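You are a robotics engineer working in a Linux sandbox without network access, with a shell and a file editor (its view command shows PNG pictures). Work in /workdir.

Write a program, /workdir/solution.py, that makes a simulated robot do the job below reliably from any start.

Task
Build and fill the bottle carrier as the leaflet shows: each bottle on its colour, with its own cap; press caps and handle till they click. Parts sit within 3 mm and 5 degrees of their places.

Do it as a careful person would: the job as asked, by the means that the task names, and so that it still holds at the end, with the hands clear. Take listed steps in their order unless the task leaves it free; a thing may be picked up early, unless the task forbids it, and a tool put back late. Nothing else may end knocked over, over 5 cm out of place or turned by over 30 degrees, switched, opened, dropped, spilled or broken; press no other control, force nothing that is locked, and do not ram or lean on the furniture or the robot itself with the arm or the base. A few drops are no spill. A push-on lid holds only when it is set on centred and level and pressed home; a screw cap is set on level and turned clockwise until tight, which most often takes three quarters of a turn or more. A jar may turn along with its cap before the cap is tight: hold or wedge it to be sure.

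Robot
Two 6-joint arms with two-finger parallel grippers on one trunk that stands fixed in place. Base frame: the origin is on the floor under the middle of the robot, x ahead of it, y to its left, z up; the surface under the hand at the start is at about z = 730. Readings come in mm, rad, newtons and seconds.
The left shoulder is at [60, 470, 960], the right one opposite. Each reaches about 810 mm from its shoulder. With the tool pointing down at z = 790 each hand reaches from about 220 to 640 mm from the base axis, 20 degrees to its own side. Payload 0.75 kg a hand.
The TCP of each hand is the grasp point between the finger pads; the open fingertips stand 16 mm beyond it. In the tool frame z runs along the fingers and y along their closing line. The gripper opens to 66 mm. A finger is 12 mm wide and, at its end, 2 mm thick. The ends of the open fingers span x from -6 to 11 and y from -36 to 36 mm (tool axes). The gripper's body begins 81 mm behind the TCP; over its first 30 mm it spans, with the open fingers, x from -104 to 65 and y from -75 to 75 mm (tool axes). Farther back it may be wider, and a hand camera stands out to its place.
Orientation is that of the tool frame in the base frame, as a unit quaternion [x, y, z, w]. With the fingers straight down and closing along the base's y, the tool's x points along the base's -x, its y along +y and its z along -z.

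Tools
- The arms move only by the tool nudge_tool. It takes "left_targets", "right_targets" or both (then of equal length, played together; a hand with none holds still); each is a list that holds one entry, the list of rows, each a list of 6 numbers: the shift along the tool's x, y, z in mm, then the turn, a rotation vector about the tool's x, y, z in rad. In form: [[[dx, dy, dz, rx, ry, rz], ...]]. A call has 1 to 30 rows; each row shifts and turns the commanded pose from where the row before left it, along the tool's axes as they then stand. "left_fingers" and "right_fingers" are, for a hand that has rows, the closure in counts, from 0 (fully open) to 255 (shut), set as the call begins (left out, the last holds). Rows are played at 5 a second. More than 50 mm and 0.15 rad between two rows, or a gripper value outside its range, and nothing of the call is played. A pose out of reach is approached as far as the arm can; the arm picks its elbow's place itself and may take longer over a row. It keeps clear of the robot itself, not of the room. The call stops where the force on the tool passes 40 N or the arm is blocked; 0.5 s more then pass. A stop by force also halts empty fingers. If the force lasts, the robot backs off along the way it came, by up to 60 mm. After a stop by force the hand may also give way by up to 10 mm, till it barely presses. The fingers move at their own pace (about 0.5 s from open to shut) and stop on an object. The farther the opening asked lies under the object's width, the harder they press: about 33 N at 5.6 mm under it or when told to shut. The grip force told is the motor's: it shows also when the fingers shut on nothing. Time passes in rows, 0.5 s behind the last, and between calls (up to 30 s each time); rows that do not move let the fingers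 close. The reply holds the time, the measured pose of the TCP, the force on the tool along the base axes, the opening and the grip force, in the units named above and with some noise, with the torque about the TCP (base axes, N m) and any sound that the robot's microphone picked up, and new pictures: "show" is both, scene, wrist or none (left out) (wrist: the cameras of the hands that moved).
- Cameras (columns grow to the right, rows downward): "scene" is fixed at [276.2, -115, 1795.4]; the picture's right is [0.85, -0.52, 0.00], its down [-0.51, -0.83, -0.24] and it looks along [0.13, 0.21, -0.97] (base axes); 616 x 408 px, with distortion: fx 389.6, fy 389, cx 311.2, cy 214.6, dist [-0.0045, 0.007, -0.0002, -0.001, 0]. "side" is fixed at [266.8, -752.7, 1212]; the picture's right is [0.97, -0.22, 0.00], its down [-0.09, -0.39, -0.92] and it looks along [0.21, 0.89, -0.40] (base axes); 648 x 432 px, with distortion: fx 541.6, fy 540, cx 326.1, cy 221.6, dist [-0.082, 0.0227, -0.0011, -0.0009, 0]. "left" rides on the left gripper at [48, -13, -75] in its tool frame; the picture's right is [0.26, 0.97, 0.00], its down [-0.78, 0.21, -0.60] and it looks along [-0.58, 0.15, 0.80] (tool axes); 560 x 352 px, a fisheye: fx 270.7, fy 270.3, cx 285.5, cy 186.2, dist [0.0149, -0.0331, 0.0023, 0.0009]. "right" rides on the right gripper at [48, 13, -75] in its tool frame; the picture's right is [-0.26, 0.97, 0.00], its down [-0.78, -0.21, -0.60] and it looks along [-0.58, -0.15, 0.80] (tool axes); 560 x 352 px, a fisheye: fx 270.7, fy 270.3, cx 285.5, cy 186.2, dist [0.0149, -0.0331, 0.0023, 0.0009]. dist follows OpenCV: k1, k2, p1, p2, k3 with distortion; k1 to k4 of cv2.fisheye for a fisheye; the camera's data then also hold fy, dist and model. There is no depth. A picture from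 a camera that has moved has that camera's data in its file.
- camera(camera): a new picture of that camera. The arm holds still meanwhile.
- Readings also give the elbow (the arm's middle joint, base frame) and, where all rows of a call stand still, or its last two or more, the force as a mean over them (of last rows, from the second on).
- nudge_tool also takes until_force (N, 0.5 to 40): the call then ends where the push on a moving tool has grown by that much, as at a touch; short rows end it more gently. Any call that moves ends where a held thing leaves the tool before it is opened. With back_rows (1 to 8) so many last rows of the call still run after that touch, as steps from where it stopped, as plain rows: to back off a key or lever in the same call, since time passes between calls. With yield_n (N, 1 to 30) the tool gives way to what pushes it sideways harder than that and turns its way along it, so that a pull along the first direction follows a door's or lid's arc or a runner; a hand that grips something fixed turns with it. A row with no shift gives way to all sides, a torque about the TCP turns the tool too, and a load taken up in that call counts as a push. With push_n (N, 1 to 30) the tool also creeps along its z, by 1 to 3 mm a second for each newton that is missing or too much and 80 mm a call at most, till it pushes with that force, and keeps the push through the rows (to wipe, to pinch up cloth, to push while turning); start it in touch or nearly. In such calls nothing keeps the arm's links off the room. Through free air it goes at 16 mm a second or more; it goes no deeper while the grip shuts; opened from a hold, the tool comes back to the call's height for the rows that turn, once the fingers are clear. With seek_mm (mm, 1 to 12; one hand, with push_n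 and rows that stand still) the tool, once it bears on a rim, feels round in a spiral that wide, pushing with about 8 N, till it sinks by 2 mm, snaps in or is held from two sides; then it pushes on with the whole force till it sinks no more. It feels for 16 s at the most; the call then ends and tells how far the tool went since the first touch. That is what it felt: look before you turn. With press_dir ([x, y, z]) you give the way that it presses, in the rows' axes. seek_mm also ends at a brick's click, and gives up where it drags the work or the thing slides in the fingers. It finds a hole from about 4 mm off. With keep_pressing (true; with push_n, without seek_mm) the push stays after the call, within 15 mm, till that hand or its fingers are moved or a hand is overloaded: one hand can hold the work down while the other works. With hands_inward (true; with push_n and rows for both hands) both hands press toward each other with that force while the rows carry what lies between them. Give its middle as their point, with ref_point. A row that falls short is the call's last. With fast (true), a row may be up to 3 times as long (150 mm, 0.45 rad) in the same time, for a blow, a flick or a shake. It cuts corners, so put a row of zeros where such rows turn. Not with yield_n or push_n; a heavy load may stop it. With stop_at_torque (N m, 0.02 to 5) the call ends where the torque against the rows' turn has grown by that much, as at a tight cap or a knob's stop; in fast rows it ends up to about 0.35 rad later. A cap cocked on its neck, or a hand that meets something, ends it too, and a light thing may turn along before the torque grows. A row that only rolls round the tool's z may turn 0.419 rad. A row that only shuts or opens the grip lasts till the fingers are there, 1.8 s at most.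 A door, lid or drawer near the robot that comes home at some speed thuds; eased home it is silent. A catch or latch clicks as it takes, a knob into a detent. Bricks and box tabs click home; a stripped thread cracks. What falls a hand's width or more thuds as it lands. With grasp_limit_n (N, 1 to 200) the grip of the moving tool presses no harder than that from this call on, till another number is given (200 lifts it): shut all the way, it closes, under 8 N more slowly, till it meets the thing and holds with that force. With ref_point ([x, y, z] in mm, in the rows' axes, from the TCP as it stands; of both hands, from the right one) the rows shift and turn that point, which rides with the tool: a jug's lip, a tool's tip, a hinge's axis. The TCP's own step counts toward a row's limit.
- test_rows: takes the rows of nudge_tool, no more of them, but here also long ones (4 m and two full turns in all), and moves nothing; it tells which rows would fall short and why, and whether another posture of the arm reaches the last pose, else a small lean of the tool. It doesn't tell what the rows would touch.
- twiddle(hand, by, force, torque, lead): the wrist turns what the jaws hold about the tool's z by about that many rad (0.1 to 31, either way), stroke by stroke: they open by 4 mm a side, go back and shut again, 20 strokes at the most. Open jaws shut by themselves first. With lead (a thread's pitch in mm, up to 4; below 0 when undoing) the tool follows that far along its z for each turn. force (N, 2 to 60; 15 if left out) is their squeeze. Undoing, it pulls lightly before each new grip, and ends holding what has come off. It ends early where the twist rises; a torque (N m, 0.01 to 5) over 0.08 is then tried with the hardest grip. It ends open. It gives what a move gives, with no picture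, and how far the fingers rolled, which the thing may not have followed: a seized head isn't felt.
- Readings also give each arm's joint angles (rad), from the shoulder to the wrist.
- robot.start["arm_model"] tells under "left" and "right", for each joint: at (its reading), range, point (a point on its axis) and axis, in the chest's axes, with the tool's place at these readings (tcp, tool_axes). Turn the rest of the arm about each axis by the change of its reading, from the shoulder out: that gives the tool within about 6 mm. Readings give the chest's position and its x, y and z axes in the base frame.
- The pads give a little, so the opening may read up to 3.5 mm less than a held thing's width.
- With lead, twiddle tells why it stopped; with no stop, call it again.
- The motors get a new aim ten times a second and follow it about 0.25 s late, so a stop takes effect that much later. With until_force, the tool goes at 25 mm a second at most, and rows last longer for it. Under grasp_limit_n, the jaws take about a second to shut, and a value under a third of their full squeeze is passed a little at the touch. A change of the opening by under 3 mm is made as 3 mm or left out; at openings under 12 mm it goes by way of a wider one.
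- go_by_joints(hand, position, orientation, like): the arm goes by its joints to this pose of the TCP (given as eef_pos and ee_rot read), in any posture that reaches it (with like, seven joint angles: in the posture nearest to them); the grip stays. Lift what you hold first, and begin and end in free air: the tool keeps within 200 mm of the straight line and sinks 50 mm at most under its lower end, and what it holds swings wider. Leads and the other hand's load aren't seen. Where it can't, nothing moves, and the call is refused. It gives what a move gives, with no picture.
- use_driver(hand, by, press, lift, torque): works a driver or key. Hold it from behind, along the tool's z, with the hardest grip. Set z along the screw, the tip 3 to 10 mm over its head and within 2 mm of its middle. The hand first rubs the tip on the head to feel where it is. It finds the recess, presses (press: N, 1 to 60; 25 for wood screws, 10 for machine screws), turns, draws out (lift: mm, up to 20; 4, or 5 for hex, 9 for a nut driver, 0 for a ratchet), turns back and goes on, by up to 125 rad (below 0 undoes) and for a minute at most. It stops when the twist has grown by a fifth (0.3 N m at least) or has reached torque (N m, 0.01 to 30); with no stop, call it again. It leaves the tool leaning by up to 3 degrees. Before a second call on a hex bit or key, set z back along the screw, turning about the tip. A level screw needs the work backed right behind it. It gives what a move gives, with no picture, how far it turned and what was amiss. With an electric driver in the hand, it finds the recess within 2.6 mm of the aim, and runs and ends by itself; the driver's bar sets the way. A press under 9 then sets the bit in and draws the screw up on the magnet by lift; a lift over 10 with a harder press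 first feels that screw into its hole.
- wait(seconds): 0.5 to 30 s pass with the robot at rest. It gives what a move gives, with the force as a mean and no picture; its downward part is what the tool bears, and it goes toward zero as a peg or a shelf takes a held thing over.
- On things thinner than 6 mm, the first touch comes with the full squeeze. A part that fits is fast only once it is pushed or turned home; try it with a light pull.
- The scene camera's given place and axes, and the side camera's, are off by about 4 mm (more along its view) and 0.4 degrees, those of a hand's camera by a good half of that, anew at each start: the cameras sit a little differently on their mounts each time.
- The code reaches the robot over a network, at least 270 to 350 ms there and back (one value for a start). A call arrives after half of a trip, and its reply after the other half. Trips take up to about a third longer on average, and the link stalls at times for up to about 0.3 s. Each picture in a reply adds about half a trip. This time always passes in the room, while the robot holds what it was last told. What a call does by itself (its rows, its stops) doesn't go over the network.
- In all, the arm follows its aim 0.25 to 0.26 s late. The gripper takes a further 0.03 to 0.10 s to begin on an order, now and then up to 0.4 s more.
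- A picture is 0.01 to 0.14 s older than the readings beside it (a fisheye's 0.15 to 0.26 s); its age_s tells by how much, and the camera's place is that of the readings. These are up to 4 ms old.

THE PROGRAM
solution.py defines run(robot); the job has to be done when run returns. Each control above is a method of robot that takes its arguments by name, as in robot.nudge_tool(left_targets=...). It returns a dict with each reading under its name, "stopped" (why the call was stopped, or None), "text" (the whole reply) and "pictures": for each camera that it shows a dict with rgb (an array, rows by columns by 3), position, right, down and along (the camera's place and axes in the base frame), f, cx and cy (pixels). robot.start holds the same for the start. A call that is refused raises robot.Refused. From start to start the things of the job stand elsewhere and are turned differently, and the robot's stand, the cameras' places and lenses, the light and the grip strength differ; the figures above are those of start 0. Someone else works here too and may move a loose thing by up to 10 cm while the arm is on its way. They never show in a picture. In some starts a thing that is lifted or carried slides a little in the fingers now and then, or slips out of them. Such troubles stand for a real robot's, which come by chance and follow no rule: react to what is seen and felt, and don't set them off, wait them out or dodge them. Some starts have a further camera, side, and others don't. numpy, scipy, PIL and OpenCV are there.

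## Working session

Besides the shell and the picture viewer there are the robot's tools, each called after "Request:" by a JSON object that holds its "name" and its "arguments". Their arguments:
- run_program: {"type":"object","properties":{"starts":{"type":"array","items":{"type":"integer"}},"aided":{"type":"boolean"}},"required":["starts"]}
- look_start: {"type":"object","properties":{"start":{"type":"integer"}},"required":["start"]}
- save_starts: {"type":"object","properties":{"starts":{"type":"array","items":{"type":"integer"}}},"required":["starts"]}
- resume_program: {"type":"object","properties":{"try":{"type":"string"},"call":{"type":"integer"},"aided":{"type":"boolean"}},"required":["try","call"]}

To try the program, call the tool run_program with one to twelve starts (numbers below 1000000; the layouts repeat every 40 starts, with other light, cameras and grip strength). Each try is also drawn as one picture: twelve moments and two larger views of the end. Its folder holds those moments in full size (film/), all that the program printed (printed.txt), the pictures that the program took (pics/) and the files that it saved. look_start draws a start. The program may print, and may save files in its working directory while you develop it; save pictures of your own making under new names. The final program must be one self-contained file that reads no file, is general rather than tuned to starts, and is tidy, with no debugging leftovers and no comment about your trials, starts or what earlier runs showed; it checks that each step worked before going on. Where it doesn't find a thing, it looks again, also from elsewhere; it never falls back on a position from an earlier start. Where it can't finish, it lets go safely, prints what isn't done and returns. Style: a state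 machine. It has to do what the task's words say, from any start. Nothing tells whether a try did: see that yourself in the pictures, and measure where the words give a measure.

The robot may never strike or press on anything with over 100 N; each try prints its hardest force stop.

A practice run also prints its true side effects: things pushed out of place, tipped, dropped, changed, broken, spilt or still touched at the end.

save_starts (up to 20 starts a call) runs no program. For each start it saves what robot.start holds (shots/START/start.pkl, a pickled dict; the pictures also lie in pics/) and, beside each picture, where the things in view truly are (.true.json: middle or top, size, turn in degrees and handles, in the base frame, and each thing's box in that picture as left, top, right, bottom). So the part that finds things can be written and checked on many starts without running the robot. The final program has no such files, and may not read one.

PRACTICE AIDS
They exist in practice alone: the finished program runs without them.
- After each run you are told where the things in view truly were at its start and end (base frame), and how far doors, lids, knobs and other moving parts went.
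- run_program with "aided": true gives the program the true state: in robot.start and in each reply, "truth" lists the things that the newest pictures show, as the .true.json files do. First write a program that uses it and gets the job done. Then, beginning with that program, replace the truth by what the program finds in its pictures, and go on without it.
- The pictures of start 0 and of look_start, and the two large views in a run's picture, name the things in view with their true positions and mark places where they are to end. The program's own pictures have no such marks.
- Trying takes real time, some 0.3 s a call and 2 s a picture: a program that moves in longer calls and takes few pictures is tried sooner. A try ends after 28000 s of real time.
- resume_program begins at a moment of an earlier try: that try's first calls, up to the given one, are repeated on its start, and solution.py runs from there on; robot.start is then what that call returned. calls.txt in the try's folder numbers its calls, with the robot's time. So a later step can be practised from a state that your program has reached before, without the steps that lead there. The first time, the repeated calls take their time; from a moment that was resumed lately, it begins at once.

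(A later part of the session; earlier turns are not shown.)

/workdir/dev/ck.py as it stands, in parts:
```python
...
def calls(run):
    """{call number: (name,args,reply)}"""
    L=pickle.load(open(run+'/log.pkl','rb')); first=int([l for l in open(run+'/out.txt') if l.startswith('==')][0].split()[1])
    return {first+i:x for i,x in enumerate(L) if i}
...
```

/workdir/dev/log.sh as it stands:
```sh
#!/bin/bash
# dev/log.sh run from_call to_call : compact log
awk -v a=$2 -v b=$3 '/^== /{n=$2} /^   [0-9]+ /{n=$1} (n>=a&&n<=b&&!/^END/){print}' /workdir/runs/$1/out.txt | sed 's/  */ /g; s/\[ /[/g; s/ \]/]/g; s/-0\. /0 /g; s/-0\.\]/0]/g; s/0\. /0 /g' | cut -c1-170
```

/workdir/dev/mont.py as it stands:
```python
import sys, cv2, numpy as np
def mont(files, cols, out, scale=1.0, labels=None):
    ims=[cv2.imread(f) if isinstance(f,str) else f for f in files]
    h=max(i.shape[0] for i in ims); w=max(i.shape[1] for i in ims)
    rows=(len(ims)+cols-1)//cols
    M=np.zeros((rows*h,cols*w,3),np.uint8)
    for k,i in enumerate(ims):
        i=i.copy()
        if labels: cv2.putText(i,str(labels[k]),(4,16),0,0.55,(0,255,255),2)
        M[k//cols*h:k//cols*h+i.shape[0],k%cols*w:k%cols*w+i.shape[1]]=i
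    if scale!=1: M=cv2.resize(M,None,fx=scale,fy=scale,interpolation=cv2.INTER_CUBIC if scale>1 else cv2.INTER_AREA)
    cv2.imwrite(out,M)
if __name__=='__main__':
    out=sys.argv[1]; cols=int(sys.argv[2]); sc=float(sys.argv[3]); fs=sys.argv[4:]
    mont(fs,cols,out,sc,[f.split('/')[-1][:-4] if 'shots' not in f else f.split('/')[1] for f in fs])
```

```bash
cd /workdir; cat src/f_job.py
```

```text
# ---------------------------------------------------------------------------------------------------- the job

WORK_PLACE = np.array([305.0, 10.0])
STIR = spread(2.0, 0.0, 0.0, 1.0)
SLIDE = np.array([1.5, 0.5, 1.5, *np.radians([1.5, 3, 1])])


def grid(x, y, step, heights, yaws=(0,)):
    """Upright poses all over a patch of the table."""
    cells = np.array(list(product(np.arange(*x, step), np.arange(*y, step), heights)))
    poses = np.repeat([turn("z", yaw) for yaw in yaws], len(cells), 0)
    poses[:, :3, 3] = np.tile(cells, (len(yaws), 1))
    return poses


class Job:
    """The state machine. Each state is a method that returns the name of the next."""

    def __init__(self, robot):
        self.robot = robot
        self.belief = belief = Belief()
        self.left, self.right = self.arms = [Arm(robot, belief, name) for name in ("left", "right")]
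        self.left.fellow, self.right.fellow = self.right, self.left
        self.scene = Body(belief, "scene", local=camera_pose(robot.start["pictures"]["scene"]),
                          doubt=spread(4, 8, 0.4, 0.4))
        self.room = Body(belief, "room", room_shape(), local=np.eye(4))
        self.carrier = carrier = Body(belief, "carrier", carrier_shape())
        self.kit = Body(belief, "blue tray", kit_shape())
        self.tray = Body(belief, "white tray", tray_shape((-128, 128), (-116.5, 116.5)))
        end_on = [fingertips((x, 0, 38), 180, tilt) for x, tilt in ((62, 48), (66, 52), (68, 58), (10, 0), (10, 15))]
        off_middle = [fingertips((22, 0, 38), yaw, tilt) for tilt in (0, 10, 20, 30) for yaw in (180, 0)]
        on_top = [fingertips((0, 0, 44), yaw, tilt) for tilt in (0, 10, 20, 30) for yaw in (180, 0)]
        self.boards = [Board(belief, "long divider", board_shape(186, 5, 60, (-32, 32), (53, 31)), self.right,
                             carrier, shift(z=FLOOR), WALL_TOP, end_on)]
        self.boards += [Board(belief, "short divider", board_shape(126, 5, 60, (0,), (5, 29)), self.right, carrier,
                              shift(x, 0, FLOOR) @ turn("z", 90), WALL_TOP, off_middle) for x in (-32, 32)]
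        self.boards += [Plate(belief, "name plate", board_shape(50, 4, 58), self.right, carrier,
                              shift(0, -74.5, 12), 37.0, on_top)]
        self.bottles = [Bottle(belief, colour, self.left, carrier) for colour in COLOURS]
        self.caps = [Cap(belief, colour, self.left, bottle) for colour, bottle in zip(COLOURS, self.bottles)]
        self.handle = Handle(belief, self.right, carrier)
        self.steps = [self.boards[:1], self.boards[1:3], self.boards[3:], self.bottles, self.caps, [self.handle]]
        self.parts = [part for step in self.steps for part in step]
        self.part = None
        self.draws = 0
        self.state = "wake"

    def run(self):
        while self.state:
            self.step()

    def step(self):
        try:
            self.state = getattr(self, self.state)()
        except Setback as setback:
            print(f"{self.state}: {setback}")
            self.state = "stop"

    # ------------------------------------------------------------------------------------------ seeing

    def look(self, *arms, skip=()):
        """Takes pictures, and fits the nearest things in them to keep the arms calibrated."""
        views = [arm.view() for arm in arms]
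        for view in views:
            eye = view.camera.pose()[:3, 3]
            near = [body for body in (self.carrier, *self.parts)
                    if body.known and body not in skip and self.belief.exposure(body, view) > 0.3]
            near.sort(key=lambda body: norm(apply(body.pose(), body.shape.skin) - eye, axis=1).min())
            for body in near[:4]:
                self.belief.observe(body, [view], 0.7)
        return views

    def track(self, body, views, doubt, axes=None, scales=(1, 3, 8)):
        """Fits the body near its believed pose, allowing it more and more of a move. None if it is out of view."""
        before, best = self.belief.save(), (0.55, None)
        for number, scale in enumerate(scales):
            body.loosen(scale * doubt, axes)
            quality = self.belief.observe(body, views)
            if quality is not None and quality - 0.06 * number > best[0]:
                best = quality - 0.06 * number, self.belief.save()
            self.belief.restore(before)
            if quality is None or best[0] > 0.8:
                break
        self.belief.restore(best[1] or before)
        return True if best[1] else None if quality is None else False

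    def floor_at(self, point):
        """The height of the tray's floor or the table under a point."""
        for tray in (self.kit, self.tray):
            if tray.known and tray.shape.distance(apply(inv(tray.pose()), [(*point[:2], TABLE + 3)]))[0] < 0:
                return TABLE + TRAY_FLOOR
        return TABLE

    def search(self, body, view, poses, least=0.75):
        """Looks for the body all over a picture."""
        before, best = self.belief.save(), (least, None)
        body.local = None
        cleared = self.belief.save()
        for pose in self.belief.candidates(body, view, poses, 3):
            round_part = isinstance(body, Round)
            if round_part and self.tray.known:
                pose = upright(pose, self.floor_at(pose[:3, 3]))
            self.belief.discover(body, view, pose, spread(60, 0.3, 0.05, 0 if round_part else 20))
            quality = self.belief.observe(body, [view], least) or 0
            if quality > best[0] and self.belief.exposure(body, view) > (0.55 if body is not self.carrier else 0.4):
                if not round_part or self.belief.clearance([(body.shape, np.eye(4))], [body.pose()],
                                                           (body, self.tray, self.room))[0] > -4:
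                    best = quality, self.belief.save()
            self.belief.restore(cleared)
        self.belief.restore(best[1] or before)
        return best[1] is not None

    def take_stock(self, view):
        """Refines what is known with this picture and looks in it for what is not, or is not where it was."""
        def missing(body):
            if not body.known:
                return True
            shown = self.belief.exposure(body, view)
            return shown > 0.3 and not self.track(body, [view], STIR / 8, scales=(1, 12)) and shown > 0.55

        if missing(self.carrier):
            self.search(self.carrier, view, grid((220, 720), (-220, 300), 10, [TABLE], range(0, 360, 10)))
        if not self.kit.known and self.search(self.kit, view, grid((380, 720), (-460, -40), 10, [TABLE],
                                                                   range(-130, -45, 5)), 0.8):
            places = (0, 0), (-45, -55), (-45, -110), (78, -85), (0, 54.5)
            for part, place in zip((*self.boards, self.handle), places):
                doubt = spread(1, 0.3, 1, 0.7) + ([0, 0, 0, 0.03, -0.01, 0] if part is self.handle else np.zeros(6))
                part.reset(self.kit, shift(*place, TRAY_FLOOR), doubt)
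        for part in (*self.boards, self.handle):
            missing(part)
        for bottle in sorted(self.bottles, key=lambda bottle: not bottle.known):
            if missing(bottle):
                self.search(bottle, view, grid((220, 740), (60, 640), 6, [TABLE + TRAY_FLOOR]), 0.7)
        if not self.tray.known and all(bottle.known for bottle in self.bottles):
            places = np.array([bottle.pose()[:3, 3] for bottle in self.bottles])
            self.tray.reset(None, shift(np.sort(places[:, 0])[-2] - 93, np.median(places[:, 1]), TABLE),
                            spread(9, 0, 0, 3))
            if self.belief.exposure(self.tray, view) < 0.4 or (self.belief.observe(self.tray, [view], 0.75) or 0) < 0.75:
                self.tray.local = None
        for cap in self.caps:
            if self.tray.known and missing(cap):
                self.search(cap, view, grid((200, 720), (0, 640), 4, [TABLE + 3]))

    def circle_carrier(self, arm, distance):
        """Lets the arm see the carrier in several postures, which settles the offsets of its joints."""
        arm.fellow.park()
        target = self.carrier.pose()[:3, 3] + [0, 0, 20]
        ahead = heading(target - arm.shoulder)
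        for swing, elevation in ((0, 50), (55, 65), (-55, 65)):
            if arm.watch(target, ahead + swing, elevation, distance):
                view = arm.view()
                arm.linkage.doubt_more()
                self.belief.observe(arm.hand, [view])
                self.track(self.carrier, [view], STIR / 4, scales=(1, 10, 30))

    # ------------------------------------------------------------------------------------------ states

    def wake(self):
        """Learns where each camera sits on its hand, from the fingers in its picture."""
        for arm in self.arms:
            arm.anchor()
            arm.move(arm.raised(arm.pose(), 1000))
            arm.park()
            arm.fingers(Arm.OPEN)
            self.belief.observe(arm.hand, [arm.view()])
        return "orient"

    def orient(self):
        """Finds the carrier and calibrates both arms on it."""
        stations = [(self.left, (500, 50), -35, 65, 380), (self.left, (560, 150), -20, 60, 330),
                    (self.right, (500, -30), 45, 65, 350), (self.right, (380, 50), 60, 70, 350)]
        for arm, target, yaw, elevation, distance in stations:
            if arm is self.right:
                self.left.park()
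            if arm.watch(np.array([*target, TABLE + 20]), yaw, elevation, distance) and self.search(
                    self.carrier, arm.view(), grid((220, 720), (-220, 300), 10, [TABLE], range(0, 360, 10))):
                self.circle_carrier(arm, 300)
                self.circle_carrier(arm.fellow, 300)
                return "survey"
        raise Setback("the carrier is not to be found")

    def survey(self):
        """Finds both trays and all parts."""
        kit = [(490, -240, 25, 78, 420), (500, -220, 0, 65, 350), (480, -320, 0, 75, 400), (520, -140, 30, 65, 380)]
        tray = [(540, 330, 0, 70, 400), (480, 270, -25, 70, 400), (380, 330, 0, 88, 400), (380, 200, -50, 80, 380),
                (420, 480, 20, 80, 350), (600, 330, -30, 55, 280), (280, 330, -60, 80, 350), (600, 240, 10, 55, 300)]
        for arm, stations, things in ((self.right, kit, [self.kit]), (self.left, tray, self.bottles + self.caps)):
            arm.fellow.park()
            for number, (x, y, yaw, elevation, distance) in enumerate(stations):
                if number < 2 or not all(thing.known for thing in things):
                    if arm.watch(np.array([x, y, TABLE + 20]), yaw, elevation, distance):
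                        self.take_stock(arm.view())
        return "draw"

    def plan_drag(self):
        """Poses along which the carrier slides, clear of the other things, to where both arms reach it."""
        cells = np.stack(np.meshgrid(np.arange(100, 900, 4.0), np.arange(-400, 500, 4.0)), -1)
        points = np.c_[cells.reshape(-1, 2), np.full(cells.size // 2, TABLE + 10)]
        taken = np.zeros(len(points), bool)
        for body in self.belief.solids((self.carrier, *self.left.limbs, *self.right.limbs)):
            taken |= body.shape.distance(apply(inv(body.pose()), points)) < 3
        free = (~taken).reshape(cells.shape[:2]).astype(np.uint8)
        room = 4 * (cv2.distanceTransform(free, cv2.DIST_L2, 5) - cv2.distanceTransform(1 - free, cv2.DIST_L2, 5))
        outline = np.array([complex(x, y) for x, y, _ in field((-102, 102), (-72, 72), 0, (9, 7))]
                           + [120, -120, -28 - 81j, 28 - 81j])
        pose = self.carrier.pose()
        start = np.array([*pose[:2, 3], heading(pose[:3, 0])])
        blend = np.array([np.interp(np.linspace(0, 3, 37), range(4), corner) for corner in np.eye(4)]).T
        best = np.inf, None
        for goal_yaw in start[2] + wrap(np.array([-90, 90]) - start[2]):
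            mean = np.linspace(start, [*WORK_PLACE, goal_yaw], 4)
            width = np.array([(0, 0, 0), (50, 50, 30), (50, 50, 30), (12, 25, 2)], float)
            for _ in range(14):
                draws = mean + width * self.belief.random.standard_normal((400, 4, 3))
                paths = blend @ draws
                feet = paths[..., :1] + 1j * paths[..., 1:2] + np.exp(1j * np.radians(paths[..., 2:])) * outline
                gaps = sample(room, (np.stack([feet.real, feet.imag], -1).reshape(400, -1, 2) - cells[0, 0]) / 4)
                crowding = np.maximum(0, 24 - gaps.reshape(feet.shape).min(2)) ** 2
                cost = (norm(np.diff(draws, axis=1) * [1, 1, 1.5], axis=2).sum(1) + 4 * crowding.mean(1)
                        + crowding.max(1) + 2 * crowding[:, -1] + 10 * np.maximum(0, 216 - feet[:, -1, -1].real) ** 2
                        + (((draws[:, -1] - [*WORK_PLACE, goal_yaw]) / [1.5, 2.5, 0.3]) ** 2).sum(1))
                elite = draws[np.argsort(cost)[:25]]
                mean, width = elite.mean(0), 0.7 * elite.std(0) + 0.4 * width
                if cost.min() < best[0]:
                    best = cost.min(), paths[cost.argmin()]
        return [shift(x, y, TABLE) @ turn("z", yaw) for x, y, yaw in best[1]]

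    def draw(self):
        """Draws the carrier in by one of its walls, in as many goes as the arms need."""
        carrier, path = self.carrier, self.plan_drag()
        distance, angle = gap(carrier.pose(), path[-1])
        if distance < 18 and angle < 8:
            return "calibrate"
        self.draws += 1
        if self.draws > 6:
            raise Setback("the carrier cannot be drawn in")
        spots = [(x, y * (WALL_Y + WALL / 2), 0) for x in (-64, 64) for y in (-1, 1)]
        spots += [(x * (WALL_X + WALL / 2), y, 90) for x in (-1, 1) for y in (-36, 36)]
        options = []
        for arm, (x, y, yaw), flip, tilt in product(self.arms, spots, (0, 180), (0, 15, 28, 40, 50)):
            hold = fingertips((x, y, WALL_TOP - 20), yaw + flip, tilt)
            if np.isfinite(arm.strain(path[0] @ hold) + arm.strain(shift(z=50) @ path[0] @ hold)):
                strains, rolls = [], [arm.joints(path[0] @ hold)[5]]
                for pose in path:
                    rolls.append(arm.joints(pose @ hold)[5])
                    if not np.isfinite(strain := arm.strain(pose @ hold)) or abs(rolls[-1] - rolls[-2]) > 1:
                        break
                    strains.append(strain)
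                options.append((len(strains) - tilt / 25 - max(strains), len(strains), arm, hold))
        best = 0, 0, None, None
        for merit, count, arm, hold in sorted(options, key=lambda option: -option[0]):
            if merit > best[0]:
                poses = [pose @ hold for pose in path[:count]]
                tight = np.flatnonzero(arm.room(poses, 40, (carrier, *arm.fellow.limbs)) < 12)
                free = tight[0] if len(tight) else count
                if merit - count + free > best[0]:
                    best = merit - count + free, free, arm, hold
        _, count, arm, hold = best
        if count < 3:
            raise Setback("no wall of the carrier is within reach")
        arm.fellow.park()
        arm.fingers(40)
        if not self.close_in(arm, carrier, hold, STIR):
            arm.back_off(60)
            self.find_carrier(arm)
            return "draw"
        if gap(carrier.pose(), path[0])[0] > 12:
            arm.back_off(60)
            return "draw"
        arm.fingers(0)
        if arm.width > WALL - 4:
            carrier.attach(arm.hand)
            for stretch in np.array_split(np.arange(1, count), -(-count // 13)):
                arm.move(*[shift(z=1) @ path[i] @ inv(carrier.local) for i in stretch], step=20, free=False)
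            carrier.attach(None)
        carrier.reset(None, upright(carrier.pose(), TABLE), spread(5, 0.1, 0.05, 3))
        arm.fingers(30)
        arm.back_off(70)
        arm.fingers(Arm.OPEN)
        self.find_carrier(arm)
        return "draw"

    def find_carrier(self, first):
        for arm in (first, first.fellow):
            target = self.carrier.pose()[:3, 3]
            arm.fellow.park()
            if arm.watch(target, heading(target - arm.shoulder), 62, 260):
                view = arm.view()
                if self.track(self.carrier, [view], STIR) or self.search(
                        self.carrier, view, grid((220, 720), (-220, 300), 10, [TABLE], range(0, 360, 10))):
                    return
        raise Setback("the carrier is not to be found")

    def calibrate(self):
        for arm in self.arms:
            self.circle_carrier(arm, 210)
        return "choose"

    def close_in(self, arm, body, hold, doubt):
        """Brings the open fingers round the body, looking on the way. False if it is not where it was."""
        for distance in (75, 22):
            grasp = body.pose() @ hold
            stop = shift(*(distance * unit(np.array([0, 0, 1.0]) - grasp[:3, 2]))) @ grasp
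            if distance == 75:
                arm.travel(arm.raised(stop, 0))
            else:
                arm.move(stop)
            if not self.track(body, self.look(arm, skip=[body]), doubt) or gap(body.pose() @ hold, grasp)[0] > 15:
                return False
        arm.settle(body.pose() @ hold, 1.2)
        return True

    def plan_grasp(self, part):
        """Chooses the hold and the turn at the seat that leave the hand room and strain the arm least. Returns
        that room."""
        arm, skip = part.arm, (part, *part.arm.fellow.limbs)

        def best(base, hold, lift, width):
            poses = [base @ turn("z", angle) @ hold for angle in part.turns]
            strains = np.array([max(arm.strain(pose), arm.strain(shift(z=lift) @ pose)) for pose in poses])
            rooms = np.full(len(poses), -np.inf)
            within = np.flatnonzero(np.isfinite(strains))
            if len(within):
                rooms[within] = arm.room([poses[i] for i in within], width, skip)
            merits = np.minimum(rooms, 0.2 * np.minimum(rooms, 8) + 2.4) - 1.5 * strains
            choice = np.argmax(merits)
            return merits[choice], rooms[choice], turn("z", part.turns[choice])

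        found = -np.inf, -np.inf
        for rank, hold in enumerate(part.holds):
            here, room, spin = best(part.pose(), hold, part.lift, part.opening)
            if here - 0.1 * rank > found[0]:
                there, space, respin = best(part.home.pose() @ part.seat, hold, part.entry, part.ajar())
                if min(here, there) - 0.1 * rank > found[0]:
                    found = min(here, there) - 0.1 * rank, min(room, space)
                    part.hold, part.goal = spin @ hold, part.seat @ respin @ inv(spin)
        return found[1]

    def choose(self):
        """Picks the next part, in the order of the leaflet."""
        waiting = next((step for step in ([part for part in step if not part.done] for step in self.steps) if step), [])
        if not waiting:
            return "stop"
        shoulder = waiting[0].arm.shoulder
        if isinstance(waiting[0], Bottle):
            waiting.sort(key=lambda part: -norm(part.pose()[:3, 3] - shoulder))
        rooms = {}
        for part in waiting:
            rooms[part] = self.plan_grasp(part)
            if rooms[part] > 2.5:
                break
        self.part = max(rooms, key=rooms.get)
        if rooms[self.part] < 0:
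            raise Setback(f"no room to take the {self.part.name}")
        return "grasp"

    def take_post(self, part):
        """Sends the other arm to watch the part's seat from the side, clear of the arm that works there."""
        worker, watcher = part.arm, part.arm.fellow
        stops = [self.tool_at(part, pose) for pose in (*part.looks(), np.eye(4))]
        target = apply(part.place() @ part.looks()[-1], part.shape.skin.mean(0))
        posts = [watcher.facing(target, *way) for way in product(range(-180, 180, 20), (22, 36, 50), part.ranges)]
        posts = [watcher.pose()] + [post for post in posts if watcher.strain(post) < 1.5]
        rooms = watcher.room(posts, Arm.OPEN)
        for stop in (shift(z=70) @ stops[0], *stops):
            with worker.imagine(stop):
                rooms = np.minimum(rooms, watcher.room(posts, Arm.OPEN))
        merits = np.full(len(posts), -np.inf)
        with worker.imagine(stops[-2]):
            for i in np.flatnonzero(rooms > 30):
                with watcher.imagine(posts[i]):
                    sights = [target - arm.camera.pose()[:3, 3] for arm in self.arms]
                    merits[i] = (2 * self.belief.exposure(part, watcher.eye) + norm(np.cross(*unit(np.array(sights))))
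                                 + self.belief.exposure(part.home, watcher.eye) + 0.4 * (i == 0)
                                 - norm(target - watcher.camera.pose()[:3, 3]) / 250 - watcher.strain(posts[i]) / 4)
        if not np.isfinite(merits.max()):
            watcher.park()
        elif merits.argmax():
            watcher.fingers(Arm.OPEN)
            watcher.travel(posts[merits.argmax()])

    def grasp(self):
        part, arm = self.part, self.part.arm
        part.attempts += 1
        if part.attempts > 5:
            raise Setback(f"the {part.name} does not go in")
        grasp = part.pose() @ part.hold
        with arm.imagine(grasp):
            crowded = arm.fellow.room([arm.fellow.pose()])[0] < 25
        if crowded or arm.side * arm.fellow.pose()[1, 3] > 0:
            arm.fellow.park()
        arm.fingers(part.opening)
        if not self.close_in(arm, part, part.hold, STIR * ([1, 1, 1, 1, 1, 0] if isinstance(part, Round) else 1)):
            raise Setback(f"the {part.name} has moved")
        arm.fingers(0, part.grip_force)
        if not part.width - 5 < arm.width < part.width + 3:
            raise Setback(f"the fingers missed the {part.name}")
        part.attach(arm.hand)
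        part.loosen(part.shake / 2, arm.pads())
        arm.move(shift(z=part.lift) @ arm.pose(), step=20)
        return "carry"

    def tool_at(self, part, pose):
        """The pose of the hand that has the part at this pose relative to its seat."""
        return part.place() @ pose @ inv(part.local)

    def carry(self):
        """Takes the part to just over its seat, finding with both cameras how it sits in the fingers."""
        part, arm = self.part, self.part.arm
        self.take_post(part)
        for number, pose in enumerate(part.looks()):
            if number == 0:
                arm.travel(self.tool_at(part, pose))
            else:
                arm.move(self.tool_at(part, pose))
            views = self.look(*self.arms, skip=[part, part.home])
            self.track(part.home, views, STIR / 4 * [1, 1, 0, 0, 0, part.home is self.carrier])
            if not self.track(part, views, SLIDE / (3 if number else 1), arm.pads()):
                raise Setback(f"the {part.name} is not seen in the fingers")
        return "insert"

    def insert(self):
        """Lowers the part in short steps, till it is down or bears on something."""
        part, arm = self.part, self.part.arm
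        first, *way = part.way_in()
        foot = part.local[:3, 3]
        arm.settle(self.tool_at(part, first), 0.7, foot)
        for pose in way:
            if part.error()[2, 3] > part.rim:
                arm.steer(foot)
            for push in part.pushes:
                arm.drive(self.tool_at(part, pose), push=push)
                if arm.miss()[2] < 2.2:
                    break
            if arm.miss()[2] >= 2.2 or part.error()[2, 3] < 1:
                break
        if push or arm.miss()[2] > 2:
            arm.unload()
        if isinstance(part, Bottle):
            arm.refine(0.8, foot, sink=False)
        return "release"

    def release(self):
        part, arm = self.part, self.part.arm
        arm.fingers(part.ajar())
        part.attach(part.home)
        if isinstance(part, Bottle) and abs(part.error()[2, 3]) < 5:
            part.reset(part.home, upright(part.local, FLOOR), spread(1))
        arm.back_off(60)
        views = self.look(*self.arms, skip=[part, self.carrier])
        self.track(self.carrier, views, STIR / 2)
        self.track(part, views, part.shake if not isinstance(part, Bottle) else spread(1))
        return "press" if part.clicks else "check"

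    def press(self):
        """Presses on the middle of the part, harder and harder till it clicks."""
        part, arm = self.part, self.part.arm
        arm.fingers(40 if part is self.handle else 16)
        top = apply(part.pose(), (0, 0, part.top))
        yaws = heading(part.pose()[:3, 1]) + np.array([0, 180]) if part is self.handle else range(-180, 180, 15)
        options = [fingertips(top, yaw, tilt) for tilt in (0, 6, 12, 18) for yaw in yaws]
        aim = min(options, key=lambda pose: arm.strain(pose) + (180 - slant(pose)) / 10 + gap(pose, arm.pose())[1] / 200)
        arm.travel(shift(z=25) @ aim)
        arm.settle(shift(z=5) @ aim, 1)
        clicks = arm.clicks
        for push in range(0, 34, 4):
            arm.drive(shift(z=-1) @ aim, push=push)
            aim[2, 3] = min(aim[2, 3], arm.pose()[2, 3])
            if arm.clicks > clicks:
                part.clicked = True
                break
        arm.unload()
        arm.back_off(55)
        self.track(part, self.look(*self.arms, skip=[part]), part.shake)
        return "check"

    def check(self):
        part = self.part
        part.done = True
        print(part.name, part.seated(), part.clicked, unscrew(part.error()) * [1, 1, 1, 57, 57, 57])
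        return "choose"

    def stop(self):
        return None


def run(robot):
    Job(robot).run()
```

```bash
cd /workdir; cat dev/wrap.py dev/ck.py dev/m13.py dev/brief.sh dev/rel.py
```

```text
# ======== practice wrapper (not part of the final program)
import pickle, sys, os, time, io, traceback
np.set_printoptions(suppress=True,precision=1,linewidth=200)
RESUME=None; UNTIL=None; EXP=None
#OPTIONS
class Proxy:
    def __init__(s,robot):
        s.r=robot; s.start=robot.start; s.Refused=robot.Refused; s.log=[('start',{},robot.start)]; s.n=0; s.t=0
    def __getattr__(s,name):
        def f(**k):
            s.n+=1
            try: r=getattr(s.r,name)(**k)
            except s.Refused as e: print('   REFUSED',name,e); s.log.append((name,k,e)); raise
            s.log.append((name,k,r)); s.t=r.get('time_s',s.t); s.last=r
            x=[l for l in r['text'].split('\n') if l and not l.startswith(('left_','right_','chest','time_s','left j','right j','stops so far'))] if name!='camera' else ''
            if x: print('   TXT',s.n,x)
            return r
        return f
def _d(M): return np.r_[M[:3,3],heading(M[:3,0]),slant(M)]
def _e(M): return unscrew(M)*[1,1,1,57.3,57.3,57.3]
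PX=None; VIEWS=[]
_obs=Belief.observe
def _observe(self,body,views,least=0.45):
    b=body.pose().copy(); q=_obs(self,body,views,least)
    if q is not None: print(f'      obs {body.name} {"+".join(v.tag for v in views)} q={q:.2f}{"" if q>=least else " REJ"}',_e(inv(b)@body.pose()) if q>=least else '')
    return q
Belief.observe=_observe
def _flush():
    os.makedirs('ov',exist_ok=True)
    while VIEWS:
        v=VIEWS.pop(); im=cv2.resize(np.clip(v.image,0,255).astype(np.uint8)[...,::-1],None,fx=1.5,fy=1.5,interpolation=cv2.INTER_CUBIC)
        for b in v.camera.belief.solids():
            if b.name in('room','forearm'): continue
            s=Sighting(v,b)
            if len(s.points):
                for u in (s.pixels(s.points)+.5)*1.5-.5: cv2.circle(im,tuple(np.round(u*16).astype(int)),11,(255,255,0),-1,cv2.LINE_AA,4)
        cv2.imwrite(f'ov/{v.tag}.jpg',im,[1,88])
_vi=View.__init__
def _vinit(self,p,c):
    _vi(self,p,c); self.tag=f'{PX.n:04d}{c.name[0]}'
    if OVERLAY and PX.n: VIEWS.append(self)
View.__init__=_vinit
OVERLAY=globals().get('OVERLAY',True)
_pl=Arm.play
def _play(self,rows,**o):
    _flush(); _pl(self,rows,**o)
    if o: print(f'   {PX.n} {self.name[0]} fingers',o.get(self.name+'_fingers'),'w',self.width,'F',PX.last[self.name+'_gripper_force'])
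Arm.play=_play
_mv=Arm.drive
def _drive(self,*poses,**k):
    _flush(); _mv(self,*poses,**k); P=self.pose(); T=poses[-1]; held=[b for b in self.belief.bodies if b.parent is self.hand and isinstance(b,Part)]
    print(f'   {PX.n} {self.name[0]} t{PX.t:.0f} to',T[:3,3].round(),'err',self.miss(),f'{gap(P,T)[1]:.1f}d F',np.array(PX.last[self.name+'_force']).round(),k.get('push') or '',*[('part',b.error()[:3,3]) [1] for b in held if b.home.known and norm(b.error()[:2,3])<20])
Arm.drive=_drive
class _P(pickle.Pickler):
    def persistent_id(s,o):
        if isinstance(o,Proxy): return 'robot'
        if isinstance(o,type) and o.__name__ in globals() and globals()[o.__name__] is o: return 'class:'+o.__name__
class _U(pickle.Unpickler):
    def persistent_load(s,i): return PX if i=='robot' else globals()[i[6:]]
def _load(path):
    old,n=_U(open(path,'rb')).load(); job=Job(PX); PX.n=n
    m={id(a):b for a,b in zip(old.belief.bodies,job.belief.bodies)}; m.update({id(a):b for a,b in zip(old.arms,job.arms)})
    tr=lambda v: m.get(id(v),v)
    job.belief.cov=old.belief.cov; job.belief.random=old.belief.random
    for a,b in [*zip(old.belief.bodies,job.belief.bodies),*zip(old.arms,job.arms),(old,job)]:
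        for k,v in vars(a).items():
            if k in('belief','robot','seat','holds','rim','eye','limbs') or k=='shape' or (a is old and isinstance(v,list) and k not in('log',)) : continue
            setattr(b,k,tr(v))
    for a in job.arms: a.hand.shape=gripper_shape(round(a.width*2)/2)
    return job
def run(robot):
    global PX
    real=sys.stdout; sys.stdout=open('out.txt','w',buffering=1); PX=Proxy(robot); t0=time.time(); job=None
    try:
        if RESUME:
            PX.start=pickle.load(open(os.path.dirname(RESUME)+'/start.pkl','rb')); job=_load(RESUME)
        else: job=Job(PX)
        os.makedirs('ck',exist_ok=True); pickle.dump(PX.start,open('ck/start.pkl','wb'))
        if EXP: EXP(job); job.state=None
        while job.state:
            _flush(); name=job.part.name if job.part else ''
            print(f'== {PX.n} {job.state} {name} t={PX.t:.0f} real={time.time()-t0:.0f} cpu={time.process_time():.0f}')
            if UNTIL and eval(UNTIL): break
            _P(open(f'ck/{PX.n:04d}_{job.state}.pkl','wb')).dump((job,PX.n))
            job.step()
        _flush()
    except Exception: traceback.print_exc(file=sys.stdout); traceback.print_exc(file=real)
    finally:
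        pickle.dump(PX.log,open('log.pkl','wb'))
        if job:
            for b in job.belief.solids(): print('END',b.name,_d(b.pose()))
            for a in job.arms: print('END',a.name,np.degrees(a.linkage.local),a.linkage.parent.local[:3,3]-a.shoulder)
        sys.stdout=real
"""load a checkpoint offline"""
from lib import *
import __main__
def ckload(path):
    st=pickle.load(open(os.path.dirname(path)+'/start.pkl','rb'))
    class Rb: start=st; Refused=KeyError
    import lib
    class U(pickle.Unpickler):
        def persistent_load(s,i): return Rb if i=='robot' else getattr(lib,i[6:])
    return U(open(path,'rb')).load()[0]
def calls(run):
    """{call number: (name,args,reply)}"""
    L=pickle.load(open(run+'/log.pkl','rb')); first=int([l for l in open(run+'/out.txt') if l.startswith('==')][0].split()[1])
    return {first+i:x for i,x in enumerate(L) if i}
def pic_view(job,C,n,mounts={}):
    name=C[n][1]['camera']; a=getattr(job,name); p=C[n][2]['pictures'][name]; st=job.robot.start
    m=inv(shift(*a.shoulder)@a.reading(st))@camera_pose(st['pictures'][name])
    a.linkage.angles=a.linkage.solve(shift(*-a.shoulder)@camera_pose(p)@inv(m))
    return View(p,a.camera)
def fresh(j):
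    """today's shapes for an old checkpoint"""
    n=Job(j.robot)
    for a,b in zip(j.belief.bodies,n.belief.bodies):
        if 'hand' in a.name.split(): a.shape=gripper_shape(round(getattr(j,a.name.split()[0]).width*2)/2)
        else: a.shape=b.shape
    return j
from ck import *
import lib
C=calls('../runs/017_start8'); S=[]
for ckn,vs in(('0262_insert',(261,262)),('0270_check',(269,270)),('0285_insert',(284,285)),('0297_check',(296,297))):
    j=fresh(ckload(f'../runs/017_start8/ck/{ckn}.pkl')); V=[pic_view(j,C,n) for n in vs]
    for a in j.arms: a.hand.loosen(spread(1,1,.3,.3))
    for _ in range(2):
        for b in (j.carrier,*j.boards): q=j.belief.observe(b,V)
    for b in j.bottles:
        if b.parent is j.carrier: b.reset(j.carrier,upright(b.local,FLOOR),spread(1.5))
        elif b.parent: b.loosen(spread(1,2,1))
        else: continue
        if (j.belief.observe(b,V) or 0)>.7: S.append((j,b,V))
P=dict(top=106.,rin=10.9,rout=12.3,neck=13.5,lz=95.,lr=16.4,z1=81.5,z2=87.5,r=25.)
def score(P):
    lib.BOTTLE_TOP=P['top']; lib.R_IN=P['rin']; lib.R_OUT=P['rout']; lib.NECK_RADIUS=P['neck']
    lib.BOTTLE=((0,P['r']),(76,P['r']+.1),(P['z1'],24.3),(P['z2'],21.4),(P['lz'],P['lr'])); out=[]
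    for j,b,V in S:
        s=j.belief.save(); b.shape=lib.bottle_shape(b.name.split()[0]); b.loosen(spread(.5,0 if b.parent is j.carrier else .5)); j.belief.observe(b,V)
        for v in V:
            g=Sighting(v,b)
            if len(g.points)>10:
                o,st=v.nearest_edges(g.pixels(g.points),g.normals,2.5); out+=list(np.exp(-o**2)*np.clip(st/8-.3,0,1))
        j.belief.restore(s)
    return np.mean(out)
print(len(S),score(P))
for k,st in(('rin',.2),('rout',.25),('neck',.2),('lz',.5),('lr',.3),('top',.4),('z1',1),('z2',.7),('r',.2)):
    sc=[score({**P,k:P[k]+d*st}) for d in(-2,-1,0,1,2)]; print(k,P[k],st,(np.array(sc)*1000).round())
    if k!='top': P[k]+=(np.argmax(sc)-2)*st
print(P)
#!/bin/bash
# dev/brief.sh run from to : moves and texts only, plus observations of the current part
/workdir/dev/log.sh $1 $2 $3 | awk '/^== /{k=$4" "$5; print $1,$2,$3,$4,$5; next} /^ obs /{ if (index($0,"obs " k)==0) next; if (prev==$2 $3 $4) next; prev=$2 $3 $4} {print}' | sed 's/ t[0-9]* to//; s/\. / /g; s/\.\]/]/g' | cut -c1-${4:-130}
"""estimate vs truth relative to the carrier, at checkpoints"""
from ck import *
def tcar(T):
    c=[t for t in T if 'base' in t['name']]
    return shift(*c[0]['centre'][:2],730)@turn('z',c[0]['yaw'])@shift(0,4.5) if c else None
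for run in sys.argv[2:]:
  C=calls(run)
  for f in sorted(glob.glob(run+'/ck/0*.pkl')):
    n,st=os.path.basename(f)[:-4].split('_'); n=int(n)
    if st not in sys.argv[1] or n not in C: continue
    j=ckload(f); p=j.part; T=[t for k in(n-1,n) if k in C for t in (C[k][2].get('truth') or [])]; K=tcar(T)
    t=[t for t in T if p.name.replace(' ',' juice ') in t['name'] or p.name in t['name'] or ('plate' in p.name and 'plate' in t['name'])]
    if K is None or not t: continue
    mid=apply(inv(j.carrier.pose())@p.pose(),p.shape.bounds()[0]); tt=min((apply(inv(K),x['centre']) for x in t),key=lambda x:norm(x-mid))
    print(n,st,p.name,'est',p.error()[:3,3].round(1),'tilt',slant(p.error()).round(1),t[-1].get('tilt'),'est-true',(mid-tt).round(1))
```

```bash
cd /workdir; tail -50 runs/021_start8/out.txt | cut -c1-200; ls runs/021_start8/ov | tail; cat dev/lib.py; cat dev/log.sh
```

```text
      obs green bottle 0356l q=0.94 [ 0.3  0.   0.   0.   0.  -0. ]
      obs purple bottle 0356l q=0.88 [ 0.1  0.2  0.  -0.  -0.   0.1]
      obs orange bottle 0356l q=0.68 REJ 
      obs red bottle 0356l q=0.47 REJ 
      obs yellow bottle 0357r q=0.85 [ 0.1  0.   0.  -0.  -0.   0. ]
      obs purple bottle 0357r q=0.86 [-0.   0.1 -0.   0.   0.  -0. ]
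      obs orange bottle 0357r q=0.78 [-0. -0.  0. -0. -0.  0.]
      obs green bottle 0357r q=0.86 [ 0. -0.  0. -0.  0.  0.]
      obs carrier 0356l+0357r q=0.93 [ 0.  -0.2  0.  -0.   0.  -0. ]
      obs blue bottle 0356l+0357r q=0.88 [-1.2 -0.6  0.   0.   0.   0. ]
== 357 check blue bottle t=575 real=40 cpu=4
blue bottle True False [-0.2 -1.3  0.   0.  -0.  -0. ]
== 357 choose blue bottle t=575 real=40 cpu=4
== 357 grasp red cap t=575 real=40 cpu=4
   358 l fingers 54 w 52.0 F 0.1
   359 l t582 to [512. 188. 831.] err [2.2 1.8 1. ] 0.6d F [ 0. -0.  1.] 
      obs orange cap 0360l q=0.92 [-0.1 -0.   0.  -0.  -0.   0. ]
      obs blue cap 0360l q=0.95 [-0.   0.1 -0.  -0.   0.   0. ]
      obs red cap 0360l q=0.53 [-0.6 -0.6  0.1 -0.  -0.   0. ]
      obs red cap 0360l q=0.56 [-0.6 -0.6  0.1 -0.  -0.  -0. ]
      obs red cap 0360l q=0.44 REJ 
grasp: the red cap has moved
== 360 stop red cap t=582 real=46 cpu=4
END left hand [513.  189.5 830.8 120.4 179.7]
END forearm [ 512.   190.3 1030.4  148.5  110.2]
END right hand [ 388.2 -186.   923.2  -59.6  131.3]
END forearm [ 462.1 -316.7 1055.2  134.4  121.3]
END room [0. 0. 0. 0. 0.]
END carrier [308.6 -18.  730.  -86.7   0.1]
END blue tray [ 574.3 -295.6  729.9  -96.2    0. ]
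END white tray [555.8 275.1 730.   -0.3   0. ]
END long divider [308.9 -17.5 736.7 -86.7   0.1]
END short divider [ 306.2   15.1  736.4 -176.8    0.3]
END short divider [ 310.6  -49.4  736.8 -176.5    0.3]
END name plate [234.5 -22.9 741.8 -86.6   0.3]
END red bottle [337.3  45.8 737.2 -26.8   0.1]
END orange bottle [340.9 -16.2 737.2 -71.7   0.1]
END yellow bottle [343.7 -80.3 737.1   3.5   0.1]
END green bottle [271.3  43.5 737.2 -42.    0.1]
END blue bottle [274.3 -19.7 737.2 -26.6   0.1]
END purple bottle [280.6 -85.2 737.2 -56.4   0.1]
END red cap [511.  190.  735.5   0.    0. ]
END orange cap [463.2 225.7 736.    0.    0. ]
END yellow cap [422.6 416.2 730.2   0.    0. ]
END green cap [462.9 366.  735.9   0.    0. ]
END blue cap [510.8 259.6 735.9   0.    0. ]
END purple cap [321.9 140.6 729.7   0.    0.1]
END handle [ 629.6 -301.7  735.6  -96.3    0.7]
END left [-0.   0.  -0.1  0.7  0.2 -0.7] [-1.6  0.8  0.5]
END right [-0.6  0.4 -0.2  2.4 -0.2 -2.7] [-1.4 -0.4  0.9]
0338l.jpg
0339r.jpg
0341l.jpg
0342r.jpg
0356l.jpg
0357r.jpg
0360l.jpg
import glob, pickle, json, sys, os
sys.path.insert(0,'/workdir/dev')
exec(compile(''.join(open(f).read() for f in sorted(glob.glob('/workdir/src/*.py'))),'/workdir/dev/_all.py','exec'))
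open('/workdir/dev/_all.py','w').write(''.join(open(f).read() for f in sorted(glob.glob('/workdir/src/*.py'))))
from mont import mont
np.set_printoptions(suppress=True,precision=2,linewidth=200)
def draw(view,bodies,sc=2,crop=None):
    im=cv2.resize(np.clip(view.image,0,255).astype(np.uint8)[...,::-1],None,fx=sc,fy=sc,interpolation=cv2.INTER_CUBIC)
    for b in bodies:
        if not(b.known and b.shape): continue
        s=Sighting(view,b)
        if len(s.points):
            for u in (s.pixels(s.points)+.5)*sc-.5: cv2.circle(im,tuple(np.round(u*16).astype(int)),13,(255,255,0),-1,cv2.LINE_AA,4)
    if crop: im=im[int(crop[1]*sc):int(crop[3]*sc),int(crop[0]*sc):int(crop[2]*sc)]
    return im
def desc(M): return np.r_[M[:3,3],heading(M[:3,0]),slant(M)].round(1)
#!/bin/bash
# dev/log.sh run from_call to_call : compact log
awk -v a=$2 -v b=$3 '/^== /{n=$2} /^   [0-9]+ /{n=$1} (n>=a&&n<=b&&!/^END/){print}' /workdir/runs/$1/out.txt | sed 's/  */ /g; s/\[ /[/g; s/ \]/]/g; s/-0\. /0 /g; s/-0\.\]/0]/g; s/0\. /0 /g' | cut -c1-170
```

View /workdir/runs/021_start8/ov/0360l.jpg

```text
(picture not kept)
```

```bash
cd /workdir/dev; cat > m14.py <<'E'
from ck import *
C=calls('../runs/021_start8')
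ims=[]
p=C[360][2]['pictures']['left']['rgb']
ims.append(cv2.resize(p[0:140,220:420,::-1],None,fx=5,fy=5,interpolation=cv2.INTER_CUBIC))
cv2.imwrite('../view/a.png',ims[0])
for t in C[360][2]['truth']: print(t)
E
OMP_NUM_THREADS=1 python m14.py; ls ../shots/8 ../shots/8/pics; grep -h -A12 '"red' ../shots/8/pics/000_scene.true.json | head -60
```

```text
{'name': 'plywood carrier base', 'centre': [306.0, -20.0, 755.0], 'size': [239.0, 153.0, 50.0], 'yaw': -87.0, 'tilt': 0, 'foot_top_z': [730.0, 780.0]}
{'name': 'long divider', 'centre': [310.0, -19.0, 767.0], 'size': [186.0, 5.0, 60.0], 'yaw': -87.0, 'tilt': 0, 'foot_top_z': [737.0, 797.0]}
{'name': 'short divider', 'centre': [308.0, 13.0, 767.0], 'size': [126.0, 5.0, 60.0], 'yaw': -177.0, 'tilt': 0, 'foot_top_z': [737.0, 797.0]}
{'name': 'short divider', 'centre': [312.0, -51.0, 767.0], 'size': [126.0, 5.0, 60.0], 'yaw': -177.0, 'tilt': 0, 'foot_top_z': [737.0, 797.0]}
{'name': 'picnic name plate', 'centre': [236.0, -24.0, 771.0], 'size': [50.0, 4.0, 58.0], 'yaw': -87.0, 'tilt': 0, 'foot_top_z': [742.0, 800.0]}
{'name': 'red juice bottle', 'centre': [338.0, 46.0, 790.0], 'size': [50.0, 50.0, 106.0], 'yaw': -117.0, 'tilt': 0, 'foot_top_z': [737.0, 843.0]}
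{'name': 'orange juice bottle', 'centre': [342.0, -19.0, 790.0], 'size': [50.0, 50.0, 106.0], 'yaw': -162.0, 'tilt': 0, 'foot_top_z': [737.0, 843.0]}
{'name': 'yellow juice bottle', 'centre': [346.0, -82.0, 790.0], 'size': [50.0, 50.0, 106.0], 'yaw': -87.0, 'tilt': 0, 'foot_top_z': [737.0, 843.0]}
{'name': 'green juice bottle', 'centre': [273.0, 42.0, 790.0], 'size': [50.0, 50.0, 106.0], 'yaw': -132.0, 'tilt': 0, 'foot_top_z': [737.0, 843.0]}
{'name': 'blue juice bottle', 'centre': [276.0, -21.0, 790.0], 'size': [50.0, 50.0, 106.0], 'yaw': -117.0, 'tilt': 0, 'foot_top_z': [737.0, 843.0]}
{'name': 'purple juice bottle', 'centre': [282.0, -86.0, 790.0], 'size': [50.0, 50.0, 106.0], 'yaw': -147.0, 'tilt': 0, 'foot_top_z': [737.0, 843.0]}
{'name': 'red juice cap', 'centre': [513.0, 187.0, 744.0], 'size': [35.0, 35.0, 16.0], 'yaw': -90.0, 'tilt': 0, 'foot_top_z': [736.0, 752.0]}
{'name': 'orange juice cap', 'centre': [465.0, 223.0, 744.0], 'size': [35.0, 35.0, 16.0], 'yaw': -90.0, 'tilt': 0, 'foot_top_z': [736.0, 752.0]}
{'name': 'yellow juice cap', 'centre': [426.0, 413.0, 738.0], 'size': [35.0, 35.0, 16.0], 'yaw': -10.0, 'tilt': 0, 'foot_top_z': [730.0, 746.0]}
{'name': 'green juice cap', 'centre': [465.0, 363.0, 744.0], 'size': [35.0, 35.0, 16.0], 'yaw': -90.0, 'tilt': 0, 'foot_top_z': [736.0, 752.0]}
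{'name': 'blue juice cap', 'centre': [513.0, 257.0, 744.0], 'size': [35.0, 35.0, 16.0], 'yaw': -90.0, 'tilt': 0, 'foot_top_z': [736.0, 752.0]}
../shots/8:
pics
start.pkl

../shots/8/pics:
000_left.json
000_left.png
000_left.true.json
000_right.json
000_right.png
000_right.true.json
000_scene.json
000_scene.png
000_scene.true.json
000_side.json
000_side.png
000_side.true.json
{"time_s": 0.0, "things": [{"name": "plywood carrier base", "centre": [470.0, -12.0, 755.0], "size": [239.0, 153.0, 50.0], "yaw": 2.0, "tilt": 0, "foot_top_z": [730.0, 780.0], "box": [289, 156, 378, 259]}, {"name": "long divider", "centre": [575.0, -298.0, 766.0], "size": [186.0, 5.0, 60.0], "yaw": -96.0, "tilt": 0, "foot_top_z": [736.0, 796.0], "box": [182, 280, 267, 299]}, {"name": "short divider", "centre": [525.0, -248.0, 766.0], "size": [126.0, 5.0, 60.0], "yaw": -96.0, "tilt": 0, "foot_top_z": [736.0, 796.0], "box": [211, 254, 269, 269]}, {"name": "short divider", "centre": [470.0, -242.0, 766.0], "size": [126.0, 5.0, 60.0], "yaw": -96.0, "tilt": 0, "foot_top_z": [736.0, 796.0], "box": [207, 230, 265, 246]}, {"name": "picnic name plate", "centre": [482.0, -367.0, 765.0], "size": [50.0, 4.0, 58.0], "yaw": -96.0, "tilt": 0, "foot_top_z": [736.0, 794.0], "box": [172, 256, 200, 263]}, {"name": "red juice bottle", "centre": [575.0, 275.0, 789.0], "size": [50.0, 50.0, 106.0], "yaw": -90.0, "tilt": 0, "foot_top_z": [736.0, 842.0], "box": [448, 199, 480, 225]}, {"name": "orange juice bottle", "centre": [652.0, 351.0, 789.0], "size": [50.0, 50.0, 106.0], "yaw": -90.0, "tilt": 0, "foot_top_z": [736.0, 842.0], "box": [489, 220, 525, 246]}, {"name": "yellow juice bottle", "centre": [575.0, 199.0, 789.0], "size": [50.0, 50.0, 106.0], "yaw": -90.0, "tilt": 0, "foot_top_z": [736.0, 842.0], "box": [417, 209, 448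, 234]}, {"name": "green juice bottle", "centre": [652.0, 199.0, 789.0], "size": [50.0, 50.0, 106.0], "yaw": -90.0, "tilt": 0, "foot_top_z": [736.0, 842.0], "box": [428, 242, 460, 265]}, {"name": "blue juice bottle", "centre": [575.0, 351.0, 789.0], "size": [50.0, 50.0, 106.0], "yaw": -90.0, "tilt": 0, "foot_top_z": [736.0, 842.0], "box": [477, 188, 512, 215]}, {"name": "purple juice bottle", "centre": [652.0, 275.0, 789.0], "size": [50.0, 50.0, 106.0], "yaw": -90.0, "tilt": 0, "foot_top_z": [736.0, 842.0], "box": [459, 231, 492, 255]}, {"name": "red juice cap", "centre": [513.0, 187.0, 744.0], "size": [35.0, 35.0, 16.0], "yaw": -90.0, "tilt": 0, "foot_top_z": [736.0, 752.0], "box": [407, 194, 423, 209]}, {"name": "orange juice cap", "centre": [465.0, 223.0, 744.0], "size": [35.0, 35.0, 16.0], "yaw": -90.0, "tilt": 0, "foot_top_z": [736.0, 752.0], "box": [414, 170, 430, 186]}, {"name": "yellow juice cap", "centre": [426.0, 413.0, 738.0], "size": [35.0, 35.0, 16.0], "yaw": -10.0, "tilt": 0, "foot_top_z": [730.0, 746.0], "box": [481, 133, 497, 148]}, {"name": "green juice cap", "centre": [465.0, 363.0, 744.0], "size": [35.0, 35.0, 16.0], "yaw": -90.0, "tilt": 0, "foot_top_z": [736.0, 752.0], "box": [468, 153, 484, 168]}, {"name": "blue juice cap", "centre": [513.0, 257.0, 744.0], "size": [35.0, 35.0, 16.0], "yaw": -90.0, "tilt": 0, "foot_top_z": [736.0, 752.0], "box": [434, 184, 450, 199]}]}
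```

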